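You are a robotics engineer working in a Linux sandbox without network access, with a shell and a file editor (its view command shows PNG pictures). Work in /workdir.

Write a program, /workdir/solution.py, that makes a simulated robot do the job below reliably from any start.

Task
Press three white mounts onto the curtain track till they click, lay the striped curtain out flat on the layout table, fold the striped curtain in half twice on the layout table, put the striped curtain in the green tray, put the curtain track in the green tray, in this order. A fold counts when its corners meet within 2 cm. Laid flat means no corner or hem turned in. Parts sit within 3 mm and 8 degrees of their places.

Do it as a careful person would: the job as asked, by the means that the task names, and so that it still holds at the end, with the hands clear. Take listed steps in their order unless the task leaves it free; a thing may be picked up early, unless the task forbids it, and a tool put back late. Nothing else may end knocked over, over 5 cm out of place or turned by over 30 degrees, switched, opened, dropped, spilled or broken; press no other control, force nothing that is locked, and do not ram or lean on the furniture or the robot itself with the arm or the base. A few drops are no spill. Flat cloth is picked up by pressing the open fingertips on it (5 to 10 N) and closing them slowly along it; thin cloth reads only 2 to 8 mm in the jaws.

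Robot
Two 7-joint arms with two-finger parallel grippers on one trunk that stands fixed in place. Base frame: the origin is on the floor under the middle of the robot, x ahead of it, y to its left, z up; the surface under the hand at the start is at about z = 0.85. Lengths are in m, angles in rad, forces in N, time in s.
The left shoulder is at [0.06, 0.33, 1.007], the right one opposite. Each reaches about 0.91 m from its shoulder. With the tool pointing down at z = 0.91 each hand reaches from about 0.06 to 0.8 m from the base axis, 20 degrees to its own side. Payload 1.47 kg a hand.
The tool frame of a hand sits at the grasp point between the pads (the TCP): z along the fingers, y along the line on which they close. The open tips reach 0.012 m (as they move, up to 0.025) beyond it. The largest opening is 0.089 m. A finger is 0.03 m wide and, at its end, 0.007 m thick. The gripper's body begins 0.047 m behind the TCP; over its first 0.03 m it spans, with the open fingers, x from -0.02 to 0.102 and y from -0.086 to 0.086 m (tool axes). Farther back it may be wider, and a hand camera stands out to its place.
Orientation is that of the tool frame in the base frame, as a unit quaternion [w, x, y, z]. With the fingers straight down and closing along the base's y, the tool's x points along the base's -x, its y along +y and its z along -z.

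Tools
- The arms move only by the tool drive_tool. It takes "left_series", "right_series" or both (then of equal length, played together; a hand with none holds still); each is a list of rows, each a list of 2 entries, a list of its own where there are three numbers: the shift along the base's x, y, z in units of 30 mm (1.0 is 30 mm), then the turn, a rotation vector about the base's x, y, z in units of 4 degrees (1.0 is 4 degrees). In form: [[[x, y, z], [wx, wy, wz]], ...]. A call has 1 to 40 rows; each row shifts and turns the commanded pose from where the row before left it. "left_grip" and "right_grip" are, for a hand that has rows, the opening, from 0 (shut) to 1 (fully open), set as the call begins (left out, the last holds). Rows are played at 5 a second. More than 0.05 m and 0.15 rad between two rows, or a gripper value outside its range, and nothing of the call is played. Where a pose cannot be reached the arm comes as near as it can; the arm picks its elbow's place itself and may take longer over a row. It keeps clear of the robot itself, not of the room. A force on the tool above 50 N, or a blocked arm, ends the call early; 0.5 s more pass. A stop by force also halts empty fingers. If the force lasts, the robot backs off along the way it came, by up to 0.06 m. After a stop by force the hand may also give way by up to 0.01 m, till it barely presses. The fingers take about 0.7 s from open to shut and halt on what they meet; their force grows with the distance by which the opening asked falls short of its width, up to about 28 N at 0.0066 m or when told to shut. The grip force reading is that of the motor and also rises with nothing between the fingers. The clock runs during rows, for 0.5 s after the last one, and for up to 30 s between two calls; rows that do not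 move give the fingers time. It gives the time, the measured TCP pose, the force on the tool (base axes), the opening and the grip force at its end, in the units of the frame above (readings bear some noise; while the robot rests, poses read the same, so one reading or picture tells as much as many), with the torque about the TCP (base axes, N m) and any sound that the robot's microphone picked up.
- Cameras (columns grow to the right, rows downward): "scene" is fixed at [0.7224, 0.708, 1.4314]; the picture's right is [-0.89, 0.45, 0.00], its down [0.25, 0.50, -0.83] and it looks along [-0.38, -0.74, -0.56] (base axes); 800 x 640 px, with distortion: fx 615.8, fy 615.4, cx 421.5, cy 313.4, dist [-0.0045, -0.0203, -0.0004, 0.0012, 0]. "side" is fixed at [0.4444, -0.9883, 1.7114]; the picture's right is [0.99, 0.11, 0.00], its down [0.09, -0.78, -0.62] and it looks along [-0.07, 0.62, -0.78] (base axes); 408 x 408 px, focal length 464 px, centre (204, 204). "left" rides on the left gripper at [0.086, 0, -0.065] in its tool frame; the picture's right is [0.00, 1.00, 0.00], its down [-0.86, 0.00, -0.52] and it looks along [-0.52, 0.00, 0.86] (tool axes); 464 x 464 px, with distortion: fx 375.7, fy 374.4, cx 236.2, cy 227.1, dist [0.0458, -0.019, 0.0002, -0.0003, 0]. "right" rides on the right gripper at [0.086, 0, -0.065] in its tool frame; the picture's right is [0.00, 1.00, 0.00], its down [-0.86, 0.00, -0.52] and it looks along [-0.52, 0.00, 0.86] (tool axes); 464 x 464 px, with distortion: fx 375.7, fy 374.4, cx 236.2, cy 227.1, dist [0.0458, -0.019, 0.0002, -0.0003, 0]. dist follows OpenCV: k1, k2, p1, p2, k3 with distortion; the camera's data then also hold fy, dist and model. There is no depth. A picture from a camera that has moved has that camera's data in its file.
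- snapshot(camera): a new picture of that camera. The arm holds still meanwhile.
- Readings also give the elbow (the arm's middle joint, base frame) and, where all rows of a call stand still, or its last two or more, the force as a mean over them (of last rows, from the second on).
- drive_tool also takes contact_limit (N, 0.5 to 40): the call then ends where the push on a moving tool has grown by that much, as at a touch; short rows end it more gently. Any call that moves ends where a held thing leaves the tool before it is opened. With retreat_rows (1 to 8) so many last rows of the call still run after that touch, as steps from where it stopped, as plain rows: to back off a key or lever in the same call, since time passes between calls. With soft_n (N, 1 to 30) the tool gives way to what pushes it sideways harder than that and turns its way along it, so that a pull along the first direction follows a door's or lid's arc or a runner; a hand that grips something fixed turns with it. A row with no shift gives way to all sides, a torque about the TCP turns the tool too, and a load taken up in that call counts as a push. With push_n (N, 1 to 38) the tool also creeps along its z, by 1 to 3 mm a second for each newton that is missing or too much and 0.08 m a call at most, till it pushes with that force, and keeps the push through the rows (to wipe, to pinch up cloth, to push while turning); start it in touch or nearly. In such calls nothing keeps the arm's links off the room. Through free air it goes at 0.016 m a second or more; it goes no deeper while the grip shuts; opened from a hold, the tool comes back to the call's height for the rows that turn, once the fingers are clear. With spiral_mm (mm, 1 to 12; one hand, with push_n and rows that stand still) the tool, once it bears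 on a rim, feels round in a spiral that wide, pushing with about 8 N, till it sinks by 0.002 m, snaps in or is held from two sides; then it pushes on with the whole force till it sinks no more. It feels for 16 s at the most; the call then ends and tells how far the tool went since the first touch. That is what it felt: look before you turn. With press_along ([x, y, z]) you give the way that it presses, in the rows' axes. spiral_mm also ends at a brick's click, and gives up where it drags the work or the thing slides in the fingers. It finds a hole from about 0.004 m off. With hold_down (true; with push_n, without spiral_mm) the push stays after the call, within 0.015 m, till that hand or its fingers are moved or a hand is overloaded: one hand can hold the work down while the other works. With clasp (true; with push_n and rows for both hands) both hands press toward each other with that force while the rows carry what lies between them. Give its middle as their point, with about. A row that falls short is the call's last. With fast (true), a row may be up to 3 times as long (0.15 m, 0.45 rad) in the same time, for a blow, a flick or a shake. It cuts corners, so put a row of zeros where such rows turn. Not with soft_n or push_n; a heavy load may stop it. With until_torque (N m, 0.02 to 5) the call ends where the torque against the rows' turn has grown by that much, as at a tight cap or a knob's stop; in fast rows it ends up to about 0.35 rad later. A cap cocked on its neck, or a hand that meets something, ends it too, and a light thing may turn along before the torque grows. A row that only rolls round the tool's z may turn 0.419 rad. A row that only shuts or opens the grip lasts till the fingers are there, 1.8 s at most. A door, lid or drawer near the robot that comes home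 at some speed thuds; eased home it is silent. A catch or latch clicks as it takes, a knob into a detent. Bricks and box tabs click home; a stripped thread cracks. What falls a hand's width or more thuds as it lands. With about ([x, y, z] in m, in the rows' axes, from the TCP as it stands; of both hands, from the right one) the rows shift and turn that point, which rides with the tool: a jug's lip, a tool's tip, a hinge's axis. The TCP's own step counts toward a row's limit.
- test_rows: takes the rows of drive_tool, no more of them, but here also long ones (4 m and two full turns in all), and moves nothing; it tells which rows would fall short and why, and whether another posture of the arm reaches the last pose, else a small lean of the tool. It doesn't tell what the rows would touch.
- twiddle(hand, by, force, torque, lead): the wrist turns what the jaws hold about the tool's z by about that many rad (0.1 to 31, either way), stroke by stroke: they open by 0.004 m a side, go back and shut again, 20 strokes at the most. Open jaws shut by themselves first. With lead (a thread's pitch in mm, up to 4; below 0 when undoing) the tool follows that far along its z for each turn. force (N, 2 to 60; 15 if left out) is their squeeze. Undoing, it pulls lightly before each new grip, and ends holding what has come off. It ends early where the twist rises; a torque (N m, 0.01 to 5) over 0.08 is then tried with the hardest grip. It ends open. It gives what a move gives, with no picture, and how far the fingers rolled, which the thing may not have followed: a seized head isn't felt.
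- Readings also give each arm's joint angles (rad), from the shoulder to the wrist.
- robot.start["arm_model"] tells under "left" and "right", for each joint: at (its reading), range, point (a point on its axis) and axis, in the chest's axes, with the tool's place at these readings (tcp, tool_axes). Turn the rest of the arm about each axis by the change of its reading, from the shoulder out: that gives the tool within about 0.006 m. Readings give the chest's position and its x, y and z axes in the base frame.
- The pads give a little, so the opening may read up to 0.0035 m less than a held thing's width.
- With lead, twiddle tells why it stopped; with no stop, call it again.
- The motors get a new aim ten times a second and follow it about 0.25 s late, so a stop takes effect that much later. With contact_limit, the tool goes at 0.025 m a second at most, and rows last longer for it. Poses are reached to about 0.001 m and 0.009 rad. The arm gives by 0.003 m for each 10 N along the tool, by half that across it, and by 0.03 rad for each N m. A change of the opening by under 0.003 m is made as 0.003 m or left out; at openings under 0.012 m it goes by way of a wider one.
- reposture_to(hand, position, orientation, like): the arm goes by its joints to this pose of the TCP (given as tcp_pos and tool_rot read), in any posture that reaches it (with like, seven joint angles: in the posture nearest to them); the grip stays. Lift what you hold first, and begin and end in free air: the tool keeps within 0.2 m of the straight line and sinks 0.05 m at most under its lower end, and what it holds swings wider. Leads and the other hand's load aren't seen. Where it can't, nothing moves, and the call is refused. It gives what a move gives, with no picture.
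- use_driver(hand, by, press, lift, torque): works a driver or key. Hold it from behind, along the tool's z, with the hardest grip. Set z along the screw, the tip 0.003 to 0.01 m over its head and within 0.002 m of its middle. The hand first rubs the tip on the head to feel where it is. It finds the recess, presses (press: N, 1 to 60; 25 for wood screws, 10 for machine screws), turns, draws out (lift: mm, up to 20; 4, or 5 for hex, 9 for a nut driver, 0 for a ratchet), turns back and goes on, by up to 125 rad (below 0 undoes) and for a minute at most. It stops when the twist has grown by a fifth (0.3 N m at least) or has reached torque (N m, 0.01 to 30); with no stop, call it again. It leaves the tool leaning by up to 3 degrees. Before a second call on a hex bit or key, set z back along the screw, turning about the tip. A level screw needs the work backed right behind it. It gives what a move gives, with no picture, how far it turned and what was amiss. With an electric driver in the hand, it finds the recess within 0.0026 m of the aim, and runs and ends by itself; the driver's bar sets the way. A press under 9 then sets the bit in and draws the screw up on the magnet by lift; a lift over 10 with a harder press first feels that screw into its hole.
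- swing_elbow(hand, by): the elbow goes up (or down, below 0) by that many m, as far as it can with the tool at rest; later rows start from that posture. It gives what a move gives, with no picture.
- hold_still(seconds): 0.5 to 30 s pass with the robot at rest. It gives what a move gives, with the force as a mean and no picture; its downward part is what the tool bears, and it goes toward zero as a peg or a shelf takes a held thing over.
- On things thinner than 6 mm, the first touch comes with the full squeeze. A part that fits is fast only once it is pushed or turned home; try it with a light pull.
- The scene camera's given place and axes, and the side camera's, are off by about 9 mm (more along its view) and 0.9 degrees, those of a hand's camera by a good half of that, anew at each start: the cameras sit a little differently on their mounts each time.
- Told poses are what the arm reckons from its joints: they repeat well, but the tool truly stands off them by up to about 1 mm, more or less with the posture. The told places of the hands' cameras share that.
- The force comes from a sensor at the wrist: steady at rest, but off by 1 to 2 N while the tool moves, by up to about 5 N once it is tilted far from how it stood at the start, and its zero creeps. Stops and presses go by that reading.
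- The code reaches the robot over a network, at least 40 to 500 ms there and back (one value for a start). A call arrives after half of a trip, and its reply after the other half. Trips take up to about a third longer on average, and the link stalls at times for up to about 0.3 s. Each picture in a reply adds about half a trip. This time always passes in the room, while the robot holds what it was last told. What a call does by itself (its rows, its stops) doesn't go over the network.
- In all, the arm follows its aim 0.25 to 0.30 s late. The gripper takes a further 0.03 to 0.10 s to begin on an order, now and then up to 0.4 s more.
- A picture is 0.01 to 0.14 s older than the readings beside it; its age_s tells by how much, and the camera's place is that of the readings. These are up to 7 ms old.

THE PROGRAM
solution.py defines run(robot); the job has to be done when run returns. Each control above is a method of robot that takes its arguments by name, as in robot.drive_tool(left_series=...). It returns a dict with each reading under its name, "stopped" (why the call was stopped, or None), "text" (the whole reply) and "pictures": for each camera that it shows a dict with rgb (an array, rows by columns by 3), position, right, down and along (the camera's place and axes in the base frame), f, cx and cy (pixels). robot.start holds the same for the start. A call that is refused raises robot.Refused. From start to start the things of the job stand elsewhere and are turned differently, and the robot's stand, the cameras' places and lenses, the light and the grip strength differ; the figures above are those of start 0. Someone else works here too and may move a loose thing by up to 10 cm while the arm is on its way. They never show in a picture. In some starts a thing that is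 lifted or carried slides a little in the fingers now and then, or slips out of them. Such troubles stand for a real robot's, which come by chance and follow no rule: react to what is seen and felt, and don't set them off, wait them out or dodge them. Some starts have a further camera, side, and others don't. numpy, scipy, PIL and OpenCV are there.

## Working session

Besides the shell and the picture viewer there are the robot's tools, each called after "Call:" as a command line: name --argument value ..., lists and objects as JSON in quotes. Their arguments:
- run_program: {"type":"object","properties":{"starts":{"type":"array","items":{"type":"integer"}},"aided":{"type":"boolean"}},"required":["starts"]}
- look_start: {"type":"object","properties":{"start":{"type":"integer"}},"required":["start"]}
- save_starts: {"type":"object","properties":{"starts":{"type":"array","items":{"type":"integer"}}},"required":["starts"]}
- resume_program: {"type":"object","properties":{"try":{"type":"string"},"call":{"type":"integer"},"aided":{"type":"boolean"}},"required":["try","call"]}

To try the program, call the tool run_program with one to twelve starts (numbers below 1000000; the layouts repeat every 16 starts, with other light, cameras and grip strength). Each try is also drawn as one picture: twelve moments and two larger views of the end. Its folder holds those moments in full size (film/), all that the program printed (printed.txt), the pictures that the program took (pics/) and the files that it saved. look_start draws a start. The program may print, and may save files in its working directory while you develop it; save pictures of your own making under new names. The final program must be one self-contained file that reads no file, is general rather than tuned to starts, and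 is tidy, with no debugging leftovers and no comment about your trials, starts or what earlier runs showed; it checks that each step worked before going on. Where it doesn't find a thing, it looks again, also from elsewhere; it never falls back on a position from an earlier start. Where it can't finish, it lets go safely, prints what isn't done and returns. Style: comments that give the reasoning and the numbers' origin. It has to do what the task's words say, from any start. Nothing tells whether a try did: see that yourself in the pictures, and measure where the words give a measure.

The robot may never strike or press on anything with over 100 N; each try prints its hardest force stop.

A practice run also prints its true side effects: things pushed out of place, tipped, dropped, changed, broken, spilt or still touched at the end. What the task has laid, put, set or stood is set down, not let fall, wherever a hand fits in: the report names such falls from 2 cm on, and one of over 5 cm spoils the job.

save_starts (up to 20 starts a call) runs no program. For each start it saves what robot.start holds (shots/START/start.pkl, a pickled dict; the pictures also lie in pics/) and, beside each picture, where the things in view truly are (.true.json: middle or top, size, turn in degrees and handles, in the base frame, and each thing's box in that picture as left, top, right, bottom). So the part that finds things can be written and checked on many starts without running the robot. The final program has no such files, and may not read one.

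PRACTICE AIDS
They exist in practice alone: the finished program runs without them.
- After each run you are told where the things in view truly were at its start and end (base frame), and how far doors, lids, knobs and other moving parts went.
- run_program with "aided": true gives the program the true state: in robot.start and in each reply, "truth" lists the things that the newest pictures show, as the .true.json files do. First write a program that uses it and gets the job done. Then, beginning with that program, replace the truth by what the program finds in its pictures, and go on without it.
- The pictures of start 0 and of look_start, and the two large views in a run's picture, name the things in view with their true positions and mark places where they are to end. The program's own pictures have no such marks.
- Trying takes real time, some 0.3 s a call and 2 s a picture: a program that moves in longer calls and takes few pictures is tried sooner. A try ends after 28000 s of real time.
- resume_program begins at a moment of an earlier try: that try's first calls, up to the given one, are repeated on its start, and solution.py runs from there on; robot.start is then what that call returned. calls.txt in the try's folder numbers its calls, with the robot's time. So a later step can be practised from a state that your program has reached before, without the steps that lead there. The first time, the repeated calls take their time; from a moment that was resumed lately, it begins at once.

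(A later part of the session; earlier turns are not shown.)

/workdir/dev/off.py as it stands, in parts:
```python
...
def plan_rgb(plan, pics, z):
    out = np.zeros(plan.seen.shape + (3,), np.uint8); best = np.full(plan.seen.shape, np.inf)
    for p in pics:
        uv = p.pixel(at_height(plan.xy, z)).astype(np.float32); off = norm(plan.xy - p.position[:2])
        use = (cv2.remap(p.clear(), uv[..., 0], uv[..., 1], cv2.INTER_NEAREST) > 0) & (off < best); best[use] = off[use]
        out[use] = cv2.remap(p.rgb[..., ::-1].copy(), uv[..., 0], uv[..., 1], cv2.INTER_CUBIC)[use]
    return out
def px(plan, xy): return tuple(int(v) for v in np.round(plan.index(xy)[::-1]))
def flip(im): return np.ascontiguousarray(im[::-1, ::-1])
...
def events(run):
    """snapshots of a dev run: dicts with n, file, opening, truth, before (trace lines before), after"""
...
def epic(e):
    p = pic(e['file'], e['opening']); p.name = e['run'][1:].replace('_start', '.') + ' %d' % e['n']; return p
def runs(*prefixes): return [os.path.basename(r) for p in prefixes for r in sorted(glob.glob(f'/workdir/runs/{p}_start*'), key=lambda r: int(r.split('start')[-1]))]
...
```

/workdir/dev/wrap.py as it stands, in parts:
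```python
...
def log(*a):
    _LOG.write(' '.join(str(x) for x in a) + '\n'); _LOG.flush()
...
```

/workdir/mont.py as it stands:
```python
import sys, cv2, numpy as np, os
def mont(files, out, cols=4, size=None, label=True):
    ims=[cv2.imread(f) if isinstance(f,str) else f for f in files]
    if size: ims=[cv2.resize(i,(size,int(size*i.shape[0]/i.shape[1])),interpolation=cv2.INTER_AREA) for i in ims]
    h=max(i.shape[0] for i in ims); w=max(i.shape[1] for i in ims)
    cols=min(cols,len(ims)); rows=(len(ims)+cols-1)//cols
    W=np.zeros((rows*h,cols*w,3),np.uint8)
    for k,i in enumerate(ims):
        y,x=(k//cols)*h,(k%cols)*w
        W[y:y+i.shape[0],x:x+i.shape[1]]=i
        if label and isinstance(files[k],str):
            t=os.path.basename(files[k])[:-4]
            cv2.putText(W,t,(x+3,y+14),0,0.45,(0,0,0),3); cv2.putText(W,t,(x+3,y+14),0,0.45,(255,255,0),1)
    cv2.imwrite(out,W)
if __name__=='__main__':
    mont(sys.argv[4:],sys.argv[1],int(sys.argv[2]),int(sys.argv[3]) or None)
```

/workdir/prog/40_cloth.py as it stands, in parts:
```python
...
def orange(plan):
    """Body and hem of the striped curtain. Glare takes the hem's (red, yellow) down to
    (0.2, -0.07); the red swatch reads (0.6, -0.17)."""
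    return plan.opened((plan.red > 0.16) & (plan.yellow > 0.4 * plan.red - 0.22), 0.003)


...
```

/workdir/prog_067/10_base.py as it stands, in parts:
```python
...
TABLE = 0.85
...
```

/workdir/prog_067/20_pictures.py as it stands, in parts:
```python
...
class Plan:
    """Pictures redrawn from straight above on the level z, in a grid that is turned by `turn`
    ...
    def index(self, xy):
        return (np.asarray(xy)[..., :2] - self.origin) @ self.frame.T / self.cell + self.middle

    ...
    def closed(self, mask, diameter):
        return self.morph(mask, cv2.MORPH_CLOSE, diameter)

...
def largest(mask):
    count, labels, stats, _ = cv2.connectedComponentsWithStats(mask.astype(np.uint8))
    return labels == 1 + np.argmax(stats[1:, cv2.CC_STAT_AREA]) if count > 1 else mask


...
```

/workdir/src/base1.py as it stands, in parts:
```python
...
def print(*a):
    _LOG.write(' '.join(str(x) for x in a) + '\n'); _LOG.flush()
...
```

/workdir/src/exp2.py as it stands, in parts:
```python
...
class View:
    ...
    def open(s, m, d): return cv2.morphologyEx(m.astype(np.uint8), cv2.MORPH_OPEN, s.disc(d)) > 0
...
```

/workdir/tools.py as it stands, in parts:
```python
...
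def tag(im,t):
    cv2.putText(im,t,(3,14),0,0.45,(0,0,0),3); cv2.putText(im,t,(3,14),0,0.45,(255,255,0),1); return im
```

```bash
cd /workdir/dev; cat > pk.py <<'EOF'
# pk.py run... : close views of the packet after F2 and in the tray
from off import *
ims = []; W = int(os.environ.get('W', 350))
for run in runs(*sys.argv[1:]):
    ev = events(run); sel = [e for e in ev if e['stage'] == 'checked' and e['curtain'] is not None and np.ptp(e['curtain'][:, :2], axis=0).max() < 0.08]
    for e in sel[:1]:
        p = epic(e); pl = Plan([p], TABLE + 0.004, 0.003, p.position[:2], 0.3); c = pl.xy[largest(pl.closed(orange(pl), 0.03))]; c = (c.min(0) + c.max(0)) / 2
        pl = Plan([p], TABLE + 0.005, 0.25 / W, c, 0.125); im = plan_rgb(pl, [p], TABLE + 0.005)
        for q, col in zip(e['curtain'], [(255, 0, 0), (0, 255, 0), (255, 0, 255), (255, 255, 0)]): cv2.circle(im, px(pl, q[:2]), 2, col, -1)
        ims.append(tag(flip(im), p.name))
mont(ims, '/workdir/view/m.png', 1400 // W)
EOF
python3 pk.py 069
```

```text
(no output)
```

View /workdir/view/m.png

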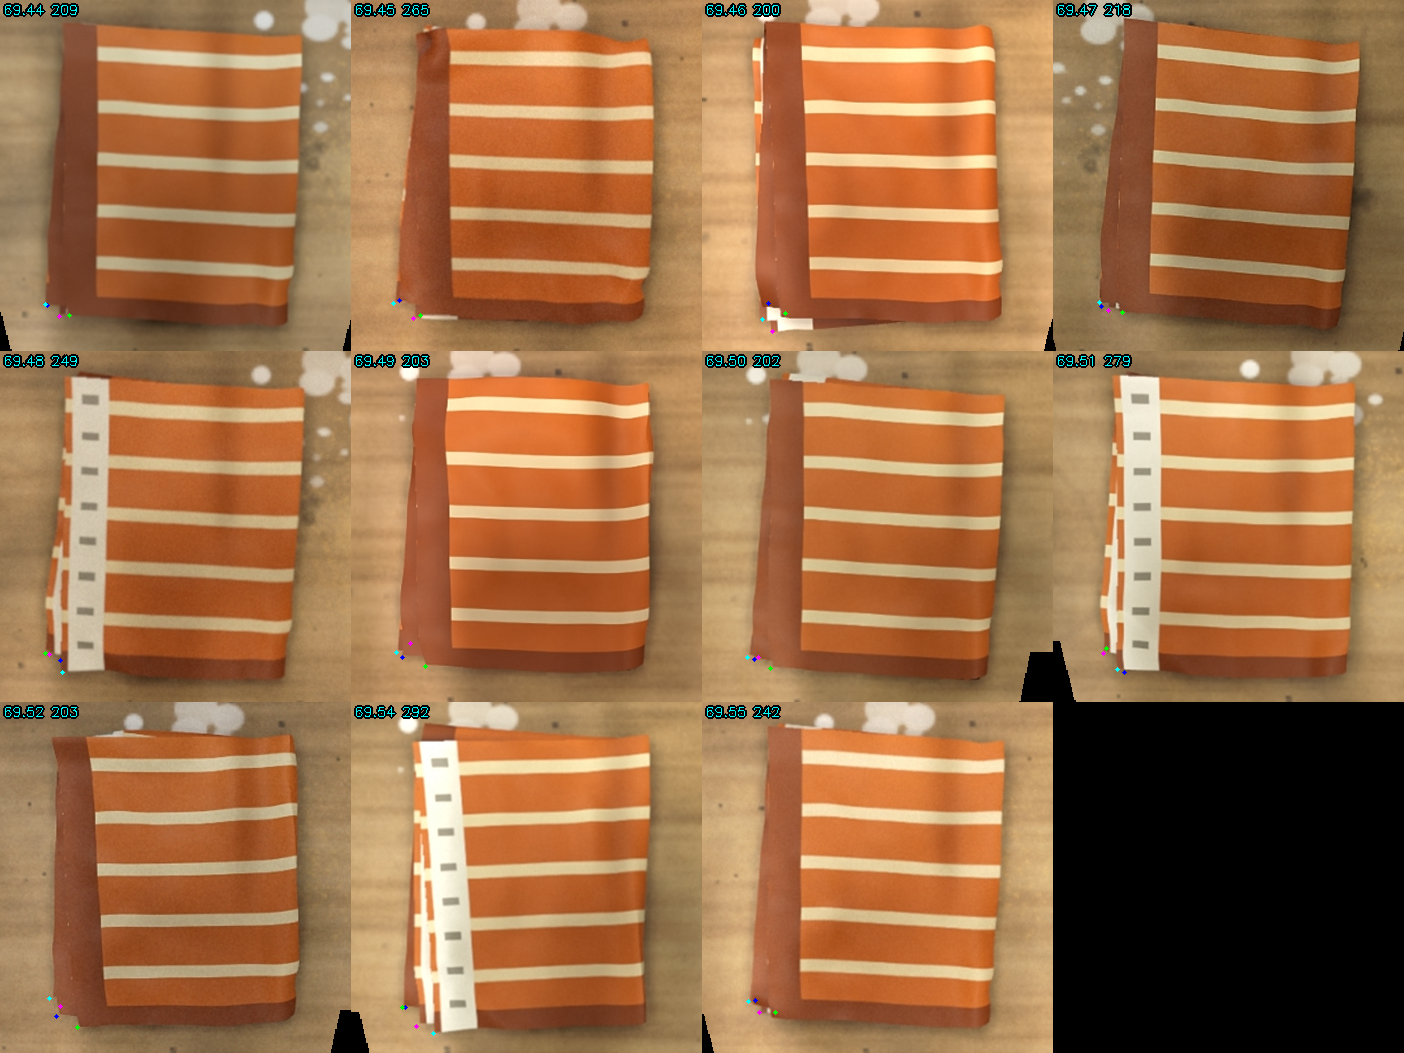

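```bash
cd /workdir/dev; cat > w1.py <<'EOF'
# time course of the corners during the tow, in the packet's frame
import sys, re, ast, glob, numpy as np
np.set_printoptions(legacy='1.25')
I = lambda v: str(np.round(v).astype(int).tolist()).replace(' ', '')
for run in sys.argv[1:]:
  for f in sorted(glob.glob(f'/workdir/runs/{run}_start*/log.txt')):
    on = False; out = []; flip = None
    for l in open(f):
        if l.startswith('> tow'): on = True
        if l.startswith(('GAPS tray', '> look')) and out: break
        if not on: continue
        if l.startswith('['): cur = {h: (np.array(ast.literal_eval(p)) * 1000, ast.literal_eval(F), float(w) * 1000) for h, p, F, w in re.findall(r'\| ([lr]) (\[[^\]]*\]) F(\[[^\]]*\]) w([\d.]+)', l)}
        if l.startswith('   T curtain'):
            c = np.array(ast.literal_eval(l[l.index('[['):l.index(']]') + 2])) * 1000
            if flip is None: flip = c[3, 2] > c[1, 2]; c0 = None
            if flip: c = np.roll(c, 2, 0)
            d = c[1:] - c[0]
            if 'r' in cur: out.append((cur['r'], d, c[0]))
    print(f.split('/')[-2])
    last = None
    for (p, F, w), d, c in out:
        if last is None or abs(d - last).max() > 1.5 or w < 12 and lw > 12: print('    hand', I(p), 'w%.1f' % w, 'F', I(F), 'c0', I(c), *[I(x) for x in d]); last = d
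        lw = w
EOF
python3 w1.py 069
```

```text
069_start44
    hand [338,-132,946] w40.0 F [0,0,0] c0 [249,41,853] [-7,-16,1] [-8,-9,-2] [1,1,-1]
    hand [339,-118,878] w11.2 F [-1,-2,8] c0 [250,39,853] [-7,-15,1] [-8,-8,-2] [1,2,-1]
    hand [363,-289,894] w8.8 F [0,0,0] c0 [254,-140,853] [-3,-22,2] [-7,-7,-2] [1,3,-1]
    hand [387,-582,921] w8.8 F [0,0,0] c0 [288,-444,873] [-6,-21,-13] [-6,0,-12] [1,0,1]
    hand [388,-664,895] w8.8 F [0,0,0] c0 [295,-502,858] [-8,-27,1] [-6,-5,-3] [1,3,-1]
069_start45
    hand [388,-134,944] w40.3 F [0,0,-1] c0 [303,39,857] [-11,-15,-5] [-13,-10,-6] [-2,4,-6]
    hand [388,-120,877] w8.8 F [0,-1,6] c0 [303,36,856] [-11,-14,-4] [-13,-9,-5] [-2,4,-5]
    hand [413,-236,895] w2.1 F [0,0,0] c0 [300,-88,857] [-7,-17,-4] [-11,-13,-6] [-2,3,-6]
    hand [436,-482,920] w2.1 F [0,1,0] c0 [338,-351,877] [-10,-2,-15] [-12,4,-22] [-3,7,-2]
    hand [434,-564,895] w2.1 F [0,1,0] c0 [341,-399,861] [-10,-20,-5] [-12,-13,-6] [-1,3,-6]
069_start46
    hand [437,-122,946] w39.6 F [0,0,0] c0 [345,35,862] [-7,-12,-3] [-20,-3,-11] [-11,4,-8]
    hand [436,-108,877] w6.8 F [0,-2,6] c0 [343,35,862] [-7,-13,-3] [-19,-4,-11] [-10,4,-8]
    hand [465,-203,908] w2.0 F [0,0,0] c0 [350,-64,862] [-3,-31,-2] [-19,-5,-11] [-11,3,-7]
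    hand [486,-429,921] w2.0 F [0,0,0] c0 [395,-324,869] [-13,10,-4] [-21,29,10] [-11,26,20]
    hand [486,-513,895] w2.0 F [0,0,0] c0 [397,-351,867] [-12,-32,-3] [-19,2,-12] [-11,7,-7]
069_start47
    hand [387,-135,945] w40.3 F [0,0,0] c0 [301,41,852] [-4,-15,6] [-3,-5,-1] [3,1,-1]
    hand [388,-120,877] w8.3 F [1,-2,7] c0 [301,39,852] [-5,-18,6] [-3,-5,-1] [3,1,-1]
    hand [388,-114,877] w3.6 F [1,-2,6] c0 [301,42,852] [-5,-20,6] [-4,-7,-1] [3,1,-1]
    hand [413,-182,934] w3.3 F [0,0,0] c0 [293,-77,852] [2,-22,7] [-2,-7,-1] [2,2,-1]
    hand [434,-382,919] w3.3 F [0,0,0] c0 [316,-263,857] [1,-18,4] [0,-2,-2] [3,3,-2]
069_start48
    hand [337,-136,946] w40.0 F [0,0,0] c0 [252,36,853] [-13,-9,0] [-4,-8,-2] [1,3,-2]
    hand [337,-120,877] w8.7 F [0,-1,7] c0 [253,33,853] [-14,-9,0] [-4,-7,-2] [1,4,-2]
    hand [360,-292,895] w3.2 F [-1,0,0] c0 [252,-154,853] [-10,-15,1] [-3,-8,-2] [0,4,-2]
    hand [384,-580,921] w3.2 F [0,0,0] c0 [287,-447,866] [-12,-12,-8] [1,3,-7] [3,3,1]
    hand [385,-664,895] w3.2 F [0,0,-1] c0 [290,-514,857] [-12,-16,0] [2,1,-2] [4,5,-2]
069_start49
    hand [389,-134,945] w40.0 F [0,0,1] c0 [298,39,853] [-7,-17,-2] [10,-6,-2] [3,4,-2]
    hand [390,-118,877] w6.8 F [0,-1,7] c0 [298,37,853] [-7,-17,-2] [10,-6,-2] [4,4,-2]
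    hand [415,-209,913] w1.6 F [0,1,0] c0 [292,-72,853] [0,-19,-1] [11,-3,-2] [3,5,-2]
    hand [436,-431,920] w1.6 F [0,0,1] c0 [320,-298,869] [-2,-16,-13] [10,2,-14] [3,4,1]
    hand [436,-516,895] w1.6 F [0,0,1] c0 [332,-354,858] [-5,-24,-2] [9,-7,-3] [3,4,-2]
069_start50
    hand [336,-136,945] w39.7 F [0,-1,0] c0 [249,34,857] [-7,-12,-4] [1,-3,-6] [1,5,-6]
    hand [336,-121,878] w10.2 F [0,-3,8] c0 [249,31,857] [-7,-12,-4] [1,-2,-6] [1,5,-6]
    hand [364,-211,913] w3.2 F [-2,-1,-1] c0 [258,-79,857] [-4,-15,-5] [1,-3,-6] [0,5,-6]
    hand [386,-433,920] w3.2 F [0,0,0] c0 [301,-298,874] [-9,-5,-15] [4,4,-8] [2,4,1]
    hand [388,-516,895] w3.2 F [-1,0,0] c0 [308,-359,860] [-9,-19,-5] [3,-1,-5] [2,4,-5]
069_start51
    hand [435,-135,945] w39.9 F [0,0,0] c0 [349,38,852] [-12,-10,1] [-14,-15,-1] [3,-2,-1]
    hand [435,-120,876] w6.9 F [0,-1,6] c0 [349,37,852] [-13,-11,1] [-14,-14,-1] [3,-2,-1]
    hand [461,-264,895] w2.1 F [0,0,0] c0 [348,-116,852] [-9,-15,2] [-11,-16,-1] [4,-1,-1]
    hand [483,-532,921] w2.1 F [0,0,0] c0 [389,-397,882] [-9,-3,-15] [-11,2,-24] [5,3,-3]
    hand [484,-615,894] w2.1 F [0,0,0] c0 [391,-449,857] [-11,-17,1] [-12,-14,-2] [6,2,-2]
069_start52
    hand [390,-132,945] w39.4 F [0,0,0] c0 [291,37,852] [-8,-15,4] [7,-3,-1] [13,5,-1]
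    hand [390,-116,877] w9.9 F [0,-2,6] c0 [291,35,852] [-8,-15,4] [7,-3,-1] [13,5,0]
    hand [414,-235,895] w2.0 F [0,0,0] c0 [292,-93,852] [-3,-18,3] [8,-2,-1] [12,7,0]
    hand [433,-483,920] w2.0 F [-1,0,0] c0 [325,-347,871] [-4,-12,-9] [8,3,-9] [12,3,5]
    hand [433,-566,895] w2.0 F [0,0,0] c0 [330,-406,856] [-5,-19,4] [8,-2,-1] [12,6,1]
069_start53
069_start54
    hand [339,-137,945] w39.8 F [0,0,0] c0 [234,25,851] [-5,-12,7] [14,8,0] [14,10,6]
    hand [339,-122,877] w11.3 F [0,-3,10] c0 [235,22,851] [-5,-12,7] [14,8,0] [14,10,6]
    hand [338,-118,877] w2.3 F [0,-2,7] c0 [235,27,851] [-5,-14,7] [14,8,0] [15,10,6]
    hand [363,-212,914] w2.0 F [0,0,0] c0 [227,-88,851] [5,-21,9] [11,11,1] [12,13,7]
    hand [384,-432,920] w2.0 F [0,0,0] c0 [261,-306,879] [-1,-14,-16] [14,6,0] [13,1,3]
    hand [384,-516,896] w2.0 F [0,0,0] c0 [268,-359,856] [-1,-32,3] [12,8,-1] [12,8,5]
069_start55
    hand [434,-134,945] w40.4 F [0,0,0] c0 [352,34,862] [-9,-14,3] [-9,-3,-11] [-1,5,-11]
    hand [435,-119,877] w11.2 F [0,-2,7] c0 [351,34,862] [-9,-15,1] [-9,-3,-11] [0,5,-11]
    hand [461,-236,896] w2.9 F [0,0,0] c0 [354,-101,862] [-5,-18,1] [-9,-3,-11] [-3,5,-10]
    hand [485,-479,920] w2.9 F [0,0,0] c0 [392,-353,872] [-9,-17,-6] [-9,9,-10] [-3,9,-8]
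    hand [485,-565,894] w2.9 F [0,0,0] c0 [394,-416,867] [-8,-21,0] [-5,6,-11] [0,7,-11]
```

```bash
cd /workdir/dev; cat > w2.py <<'EOF'
# time course of the corners during the F2 pinch
import sys, re, ast, glob, numpy as np
np.set_printoptions(legacy='1.25')
I = lambda v: str(np.round(v).astype(int).tolist()).replace(' ', '')
for run in sys.argv[1:]:
  for f in sorted(glob.glob(f'/workdir/runs/{run}*/log.txt')):
    k = 0; on = False; c0 = None
    print(f.split('/')[-2])
    for l in open(f):
        if l.startswith('> fold '): k += 1; on = k == 2; c0 = None
        if l.startswith('> look'): on = False
        if not on: continue
        if l.startswith('['): cur = {h: (np.array(ast.literal_eval(p)) * 1000, ast.literal_eval(F), float(w) * 1000) for h, p, F, w in re.findall(r'\| ([lr]) (\[[^\]]*\]) F(\[[^\]]*\]) w([\d.]+)', l)}
        if l.startswith('   T curtain') and len(cur) == 2:
            c = np.array(ast.literal_eval(l[l.index('[['):l.index(']]') + 2])) * 1000
            if c0 is None: c0 = c; flip = c[3, 1] > c[1, 1]; last = None
            d = np.roll(c - c0, 2 * flip, 0)
            if abs(d).max() < 100 and (last is None or abs(d - last).max() > 1.5): print('   w %.1f %.1f z %d F %.0f' % (cur['l'][2], cur['r'][2], cur['r'][0][2], cur['r'][1][2]), 'A', I(d[1]), 'B', I(d[0]), 'C', I(d[3]), 'D', I(d[2]), 'top', l.split('top')[1].split()[0]); last = d
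EOF
python3 w2.py 069_start4 069_start50 069_start51
```

```text
069_start44
   w 58.0 58.0 z 945 F 0 A [0,0,0] B [0,0,0] C [0,0,0] D [0,0,0] top 0.862
   w 41.3 40.4 z 875 F 9 A [1,-1,0] B [0,-1,0] C [0,16,0] D [0,16,-1] top 0.872
   w 28.1 28.4 z 876 F 11 A [1,-3,0] B [0,-3,0] C [1,29,0] D [1,29,-1] top 0.877
   w 12.4 10.8 z 876 F 9 A [-1,-2,0] B [-1,-2,0] C [5,38,0] D [2,43,-2] top 0.879
   w 3.2 3.2 z 876 F 8 A [0,1,0] B [-1,1,0] C [9,45,0] D [4,53,-1] top 0.879
   w 3.2 3.2 z 881 F 0 A [0,4,0] B [0,4,0] C [11,45,0] D [7,52,-1] top 0.882
069_start45
   w 58.0 58.0 z 945 F -0 A [0,0,0] B [0,0,0] C [0,0,0] D [0,0,0] top 0.864
   w 43.3 43.3 z 875 F 9 A [1,-2,0] B [1,-1,1] C [-1,14,0] D [0,14,-1] top 0.87
   w 28.8 28.3 z 876 F 11 A [4,-1,0] B [3,-1,1] C [1,29,0] D [1,28,-1] top 0.876
   w 13.7 14.5 z 876 F 8 A [1,-2,0] B [0,-2,0] C [7,39,0] D [6,40,0] top 0.878
   w 2.3 2.7 z 876 F 6 A [0,-1,0] B [0,0,0] C [10,47,0] D [8,52,0] top 0.879
   w 2.3 2.7 z 881 F 0 A [-1,0,0] B [-2,0,0] C [12,46,0] D [11,51,-1] top 0.882
069_start46
   w 58.0 58.0 z 944 F -0 A [0,0,0] B [0,0,0] C [0,0,0] D [0,0,0] top 0.865
   w 43.6 44.0 z 875 F 8 A [1,-1,0] B [0,-1,0] C [0,14,0] D [0,13,0] top 0.868
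   w 29.2 27.6 z 876 F 10 A [1,-2,0] B [1,-2,0] C [1,29,0] D [2,28,0] top 0.871
   w 13.6 12.4 z 877 F 7 A [-1,-3,0] B [-2,-3,0] C [6,38,0] D [3,42,-1] top 0.877
   w 9.6 3.2 z 876 F 7 A [-1,1,0] B [-2,2,0] C [4,49,0] D [1,53,-1] top 0.878
069_start47
   w 58.1 58.1 z 945 F 0 A [0,0,0] B [0,0,0] C [0,0,0] D [0,0,0] top 0.862
   w 41.6 41.9 z 875 F 9 A [1,-1,0] B [1,-1,0] C [-2,16,0] D [-2,16,0] top 0.869
   w 27.7 27.1 z 876 F 9 A [0,0,0] B [0,0,0] C [-1,30,0] D [-1,30,0] top 0.874
   w 13.2 14.9 z 876 F 7 A [-2,-3,1] B [-2,-3,0] C [4,39,0] D [3,40,0] top 0.876
   w 7.9 3.6 z 876 F 7 A [-3,0,0] B [-4,0,0] C [6,46,0] D [5,50,0] top 0.876
   w 7.9 2.6 z 880 F -0 A [-7,0,0] B [-7,1,0] C [8,45,0] D [7,49,0] top 0.878
   w 19.1 18.8 z 876 F 5 A [-7,0,0] B [-7,0,0] C [6,33,0] D [5,36,1] top 0.873
   w 39.3 38.9 z 875 F 4 A [-7,1,0] B [-7,1,0] C [5,12,0] D [4,16,1] top 0.862
   w 58.4 58.1 z 873 F 3 A [-7,-1,0] B [-7,0,0] C [4,4,0] D [3,7,1] top 0.861
069_start48
   w 58.0 58.0 z 945 F -0 A [0,0,0] B [0,0,0] C [0,0,0] D [0,0,0] top 0.864
   w 42.3 43.2 z 875 F 8 A [2,0,1] B [2,0,0] C [-1,15,0] D [-1,15,0] top 0.87
   w 28.1 28.1 z 876 F 9 A [1,-3,1] B [2,-3,0] C [1,27,0] D [2,28,0] top 0.877
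   w 12.8 13.9 z 876 F 9 A [-1,-2,1] B [-1,-2,0] C [5,40,0] D [5,42,1] top 0.88
   w 2.9 2.9 z 876 F 6 A [-2,0,0] B [-1,0,0] C [7,46,0] D [5,52,0] top 0.88
   w 2.9 2.9 z 880 F -0 A [-2,0,0] B [-2,0,0] C [9,44,0] D [6,51,1] top 0.882
069_start49
   w 58.0 58.0 z 944 F 1 A [0,0,0] B [0,0,0] C [0,0,0] D [0,0,0] top 0.862
   w 40.4 40.8 z 875 F 10 A [1,-1,0] B [1,-1,0] C [-2,18,0] D [-2,17,-1] top 0.87
   w 27.2 27.6 z 876 F 9 A [1,-1,0] B [1,-2,0] C [0,29,0] D [0,28,-1] top 0.875
   w 12.8 12.8 z 877 F 7 A [0,-1,0] B [0,-1,0] C [4,41,0] D [3,41,-1] top 0.877
   w 2.7 3.2 z 876 F 6 A [0,2,0] B [-1,1,0] C [11,45,0] D [9,48,-1] top 0.874
   w 2.7 3.2 z 881 F 0 A [0,2,0] B [-1,1,0] C [13,44,0] D [11,48,-1] top 0.878
069_start50
   w 57.6 57.9 z 945 F -0 A [0,0,0] B [0,0,0] C [0,0,0] D [0,0,0] top 0.861
   w 41.3 40.0 z 876 F 9 A [0,-1,0] B [0,-1,0] C [-1,18,0] D [-2,17,0] top 0.87
   w 28.8 28.2 z 877 F 9 A [2,-2,0] B [2,-2,0] C [0,30,0] D [-1,29,0] top 0.875
   w 11.2 12.2 z 877 F 8 A [0,-1,0] B [0,-1,0] C [6,39,0] D [3,42,0] top 0.878
   w 2.9 3.2 z 877 F 7 A [1,-1,0] B [1,-1,0] C [10,43,0] D [7,49,1] top 0.877
   w 2.9 3.2 z 881 F -0 A [1,1,0] B [0,0,0] C [13,42,0] D [9,48,1] top 0.88
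069_start51
   w 57.9 57.9 z 945 F -1 A [0,0,0] B [0,0,0] C [0,0,0] D [0,0,0] top 0.864
   w 42.3 42.3 z 874 F 8 A [1,-2,0] B [1,-2,0] C [0,14,0] D [0,15,0] top 0.87
   w 27.9 28.8 z 876 F 9 A [1,-2,0] B [1,-3,0] C [2,27,0] D [2,27,0] top 0.876
   w 13.5 14.1 z 876 F 8 A [0,-3,0] B [0,-3,0] C [2,43,0] D [1,45,0] top 0.879
   w 3.9 4.8 z 876 F 7 A [-1,-2,0] B [0,-2,0] C [8,47,0] D [5,53,0] top 0.879
   w 3.9 2.7 z 879 F -0 A [-1,-2,0] B [-1,-2,0] C [8,47,0] D [3,57,0] top 0.882
```

```bash
cd /workdir; ls; wc -l prog/*; ls dev | head -150
```

```text
dev
mont.py
pics
prog
prog_058
prog_060
prog_063
prog_064
prog_066
prog_067
runs
shots
solution.py
src
start0
summ.py
tools.py
view
  154 prog/10_base.py
  190 prog/20_pictures.py
  253 prog/30_parts.py
  194 prog/40_cloth.py
  162 prog/50_arms.py
  388 prog/60_track.py
  434 prog/70_curtain.py
   30 prog/80_run.py
 1805 total
build.sh
cal_test.py
cl.py
common.py
counter
cv.py
cz.py
f2.py
f3.py
f4.py
f5.py
f6.py
folds.py
g1.py
g2.py
g3.py
hang.py
hang2.py
hov.py
jaw.py
last.py
lastpics.py
ls.py
mk_state.py
mock.py
off.py
pk.py
pm.py
rp.py
rv.py
sc.py
stages.py
t1.py
t10.py
t11.py
t12.py
t13.py
t14.py
t15.py
t16.py
t17.py
t18.py
t19.py
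t2.py
t20.py
t21.py
t22.py
t23.py
t24.py
t25.py
t26.py
t27.py
t28.py
t29.py
t3.py
t30.py
t31.py
t32.py
t33.py
t34.py
t35.py
t36.py
t37.py
t38.py
t39.py
t4.py
t40.py
t41.py
t42.py
t43.py
t44.py
t45.py
t5.py
t6.py
t7.py
t8.py
t9.py
tr.py
var1.py
var10.py
var11.py
var12.py
var13.py
var14.py
var15.py
var16.py
var17.py
var18.py
var19.py
var2.py
var20.py
var21.py
var22.py
var23.py
var3.py
var4.py
var5.py
var6.py
var7.py
var8.py
var9.py
w1.py
w2.py
wrap.py
z.py
```

```bash
cd /workdir; cat prog/00* prog/10* 2>/dev/null | head -700
```

```text
"""Fit three mounts to a curtain track, lay out and fold a curtain, and put both in the tray.

All looking is done with the two hand cameras, which are first calibrated on the grain of the
table. Every step is a loop of look, act, look again, so whatever slips or is moved is simply
found anew. Sizes of things were measured in the pictures; those of the robot are from its data.
"""
import math
from dataclasses import dataclass, replace
from itertools import permutations, product

import cv2
import numpy as np
from scipy.optimize import least_squares
from scipy.spatial.transform import Rotation

PI = math.pi
HANDS = ('left', 'right')
SIDE = {'left': 1, 'right': -1}
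OTHER = {'left': 'right', 'right': 'left'}
SHOULDER = {'left': np.array([0.06, 0.33, 1.007]), 'right': np.array([0.06, -0.33, 1.007])}
OPEN = 0.089                        # widest opening of the jaws
TIP = 0.025                         # fingertips beyond the TCP with the jaws nearly shut
FINGER = 0.03                       # width of a finger
TABLE = 0.85

MOUNT_HEIGHT, MOUNT_HEAD, MOUNT_NECK = 0.022, 0.026, 0.017
ON_SIDE = 1.27                      # tilt of a mount that rests on the rims of head and foot
TRACK_LENGTH, TRACK_WIDTH, TRACK_TOP = 0.312, 0.018, TABLE + 0.012
STUD_PITCH, STUD_HEIGHT, STUD_WIDTH = 0.115, 0.008, 0.0055
CLOTH_LONG, CLOTH_SHORT = 0.40, 0.32    # the white tape runs along a long edge
STRIPE_PITCH = 0.0373                   # ten stripes, set evenly about the middle
TRAY_SIZE, TRAY_RIM, TRAY_FLOOR = (0.37, 0.28), TABLE + 0.035, TABLE + 0.004


class GiveUp(Exception):
    """A step could not be done, even after trying again."""


# ---------------------------------------------------------------------------------- geometry

def wrap(angle):
    return (angle + PI) % (2 * PI) - PI


def unit(angle):
    return np.array([math.cos(angle), math.sin(angle)])


def heading(v):
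    return math.atan2(v[1], v[0])


def norm(v):
    return np.linalg.norm(v, axis=-1)


def normal(v):
    """The level vector turned a quarter turn to the left."""
    return np.array([-v[1], v[0]])


def grid(xs, ys):
    return [np.array([x, y]) for x in xs for y in ys]


def at_height(xy, z):
    xy = np.asarray(xy, float)[..., :2]
    return np.concatenate([xy, np.full(xy.shape[:-1] + (1,), z)], -1)


@dataclass
class Pose:
    """A tool pose. At yaw 0 the fingers point down and the camera is on the robot's side; the
    tool is then tilted so that the fingers point along `lean`, whose length is the angle."""
    p: np.ndarray
    yaw: float
    lean: np.ndarray = (0.0, 0.0)

    def __post_init__(self):
        self.p, self.lean = np.array(self.p, float), np.array(self.lean, float)

    def axes(self):
        tilt = Rotation.from_rotvec([self.lean[1], -self.lean[0], 0])
        return (tilt * Rotation.from_rotvec([0, 0, self.yaw])).as_matrix() @ np.diag([-1., 1., -1.])

    def toward(self, other, t):
        return Pose(self.p + t * (other.p - self.p), self.yaw + t * (other.yaw - self.yaw),
                    self.lean + t * (other.lean - self.lean))

    def at(self, p):
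        return replace(self, p=p)

    def z(self, z):
        return self.at(at_height(self.p, z))

    def shifted(self, xy):
        return self.at(self.p + at_height(xy, 0))

    def up(self, dz):
        return self.z(self.p[2] + dz)

    def drawn_back(self, distance):
        """Moved back along the fingers."""
        return self.at(self.p - distance * self.axes()[:, 2])


def azimuth(hand, p):
    return heading(np.asarray(p)[:2] - SHOULDER[hand][:2])


def legal(hand, pose):
    """The same pose with its yaw in the one turn that the last joint allows. That turn begins
    at the arm's azimuth; crossing its end would swing the elbow down onto the table."""
    start = azimuth(hand, pose.p)
    return replace(pose, yaw=start + SIDE[hand] * ((SIDE[hand] * (pose.yaw - start)) % (2 * PI)))


def yaw_room(hand, pose):
    """How far the last joint is from its limit, in rad."""
    return abs(wrap(pose.yaw - azimuth(hand, pose.p)))


def reach_room(hand, pose):
    """Reach to spare, in m. By the arm model the wrist centre lies 0.247 behind the TCP and
    0.076 toward the shoulder, and gets at most 0.649 from the shoulder."""
    along = pose.axes()[:, 2]
    wrist = pose.p - 0.247 * along - SHOULDER[hand]
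    outward = wrist - along * (wrist @ along)
    return 0.649 - norm(wrist - 0.076 * outward / norm(outward))


def pitched(point, yaw, pitch, depth):
    """The pose, tilted about the closing line, that has `point` that deep beyond the TCP."""
    return Pose(point, yaw, pitch * unit(yaw)).drawn_back(depth)


def tilted(pose, lean):
    """The pose given that lean about its fingertips."""
    return replace(pose.drawn_back(-TIP), lean=lean).drawn_back(TIP)


def within_reach(hand, pose):
    """The pose with its fingers pointing just so far outward that the arm gets there."""
    for slant in np.arange(0, 0.6, 0.05):
        reaching = tilted(pose, slant * unit(azimuth(hand, pose.p)))
        if reach_room(hand, reaching) > 0.012:
            break
    return reaching


def feasible(hand, *poses):
    return all(reach_room(hand, p) > 0.008 and yaw_room(hand, p) > 0.45 for p in poses)
```

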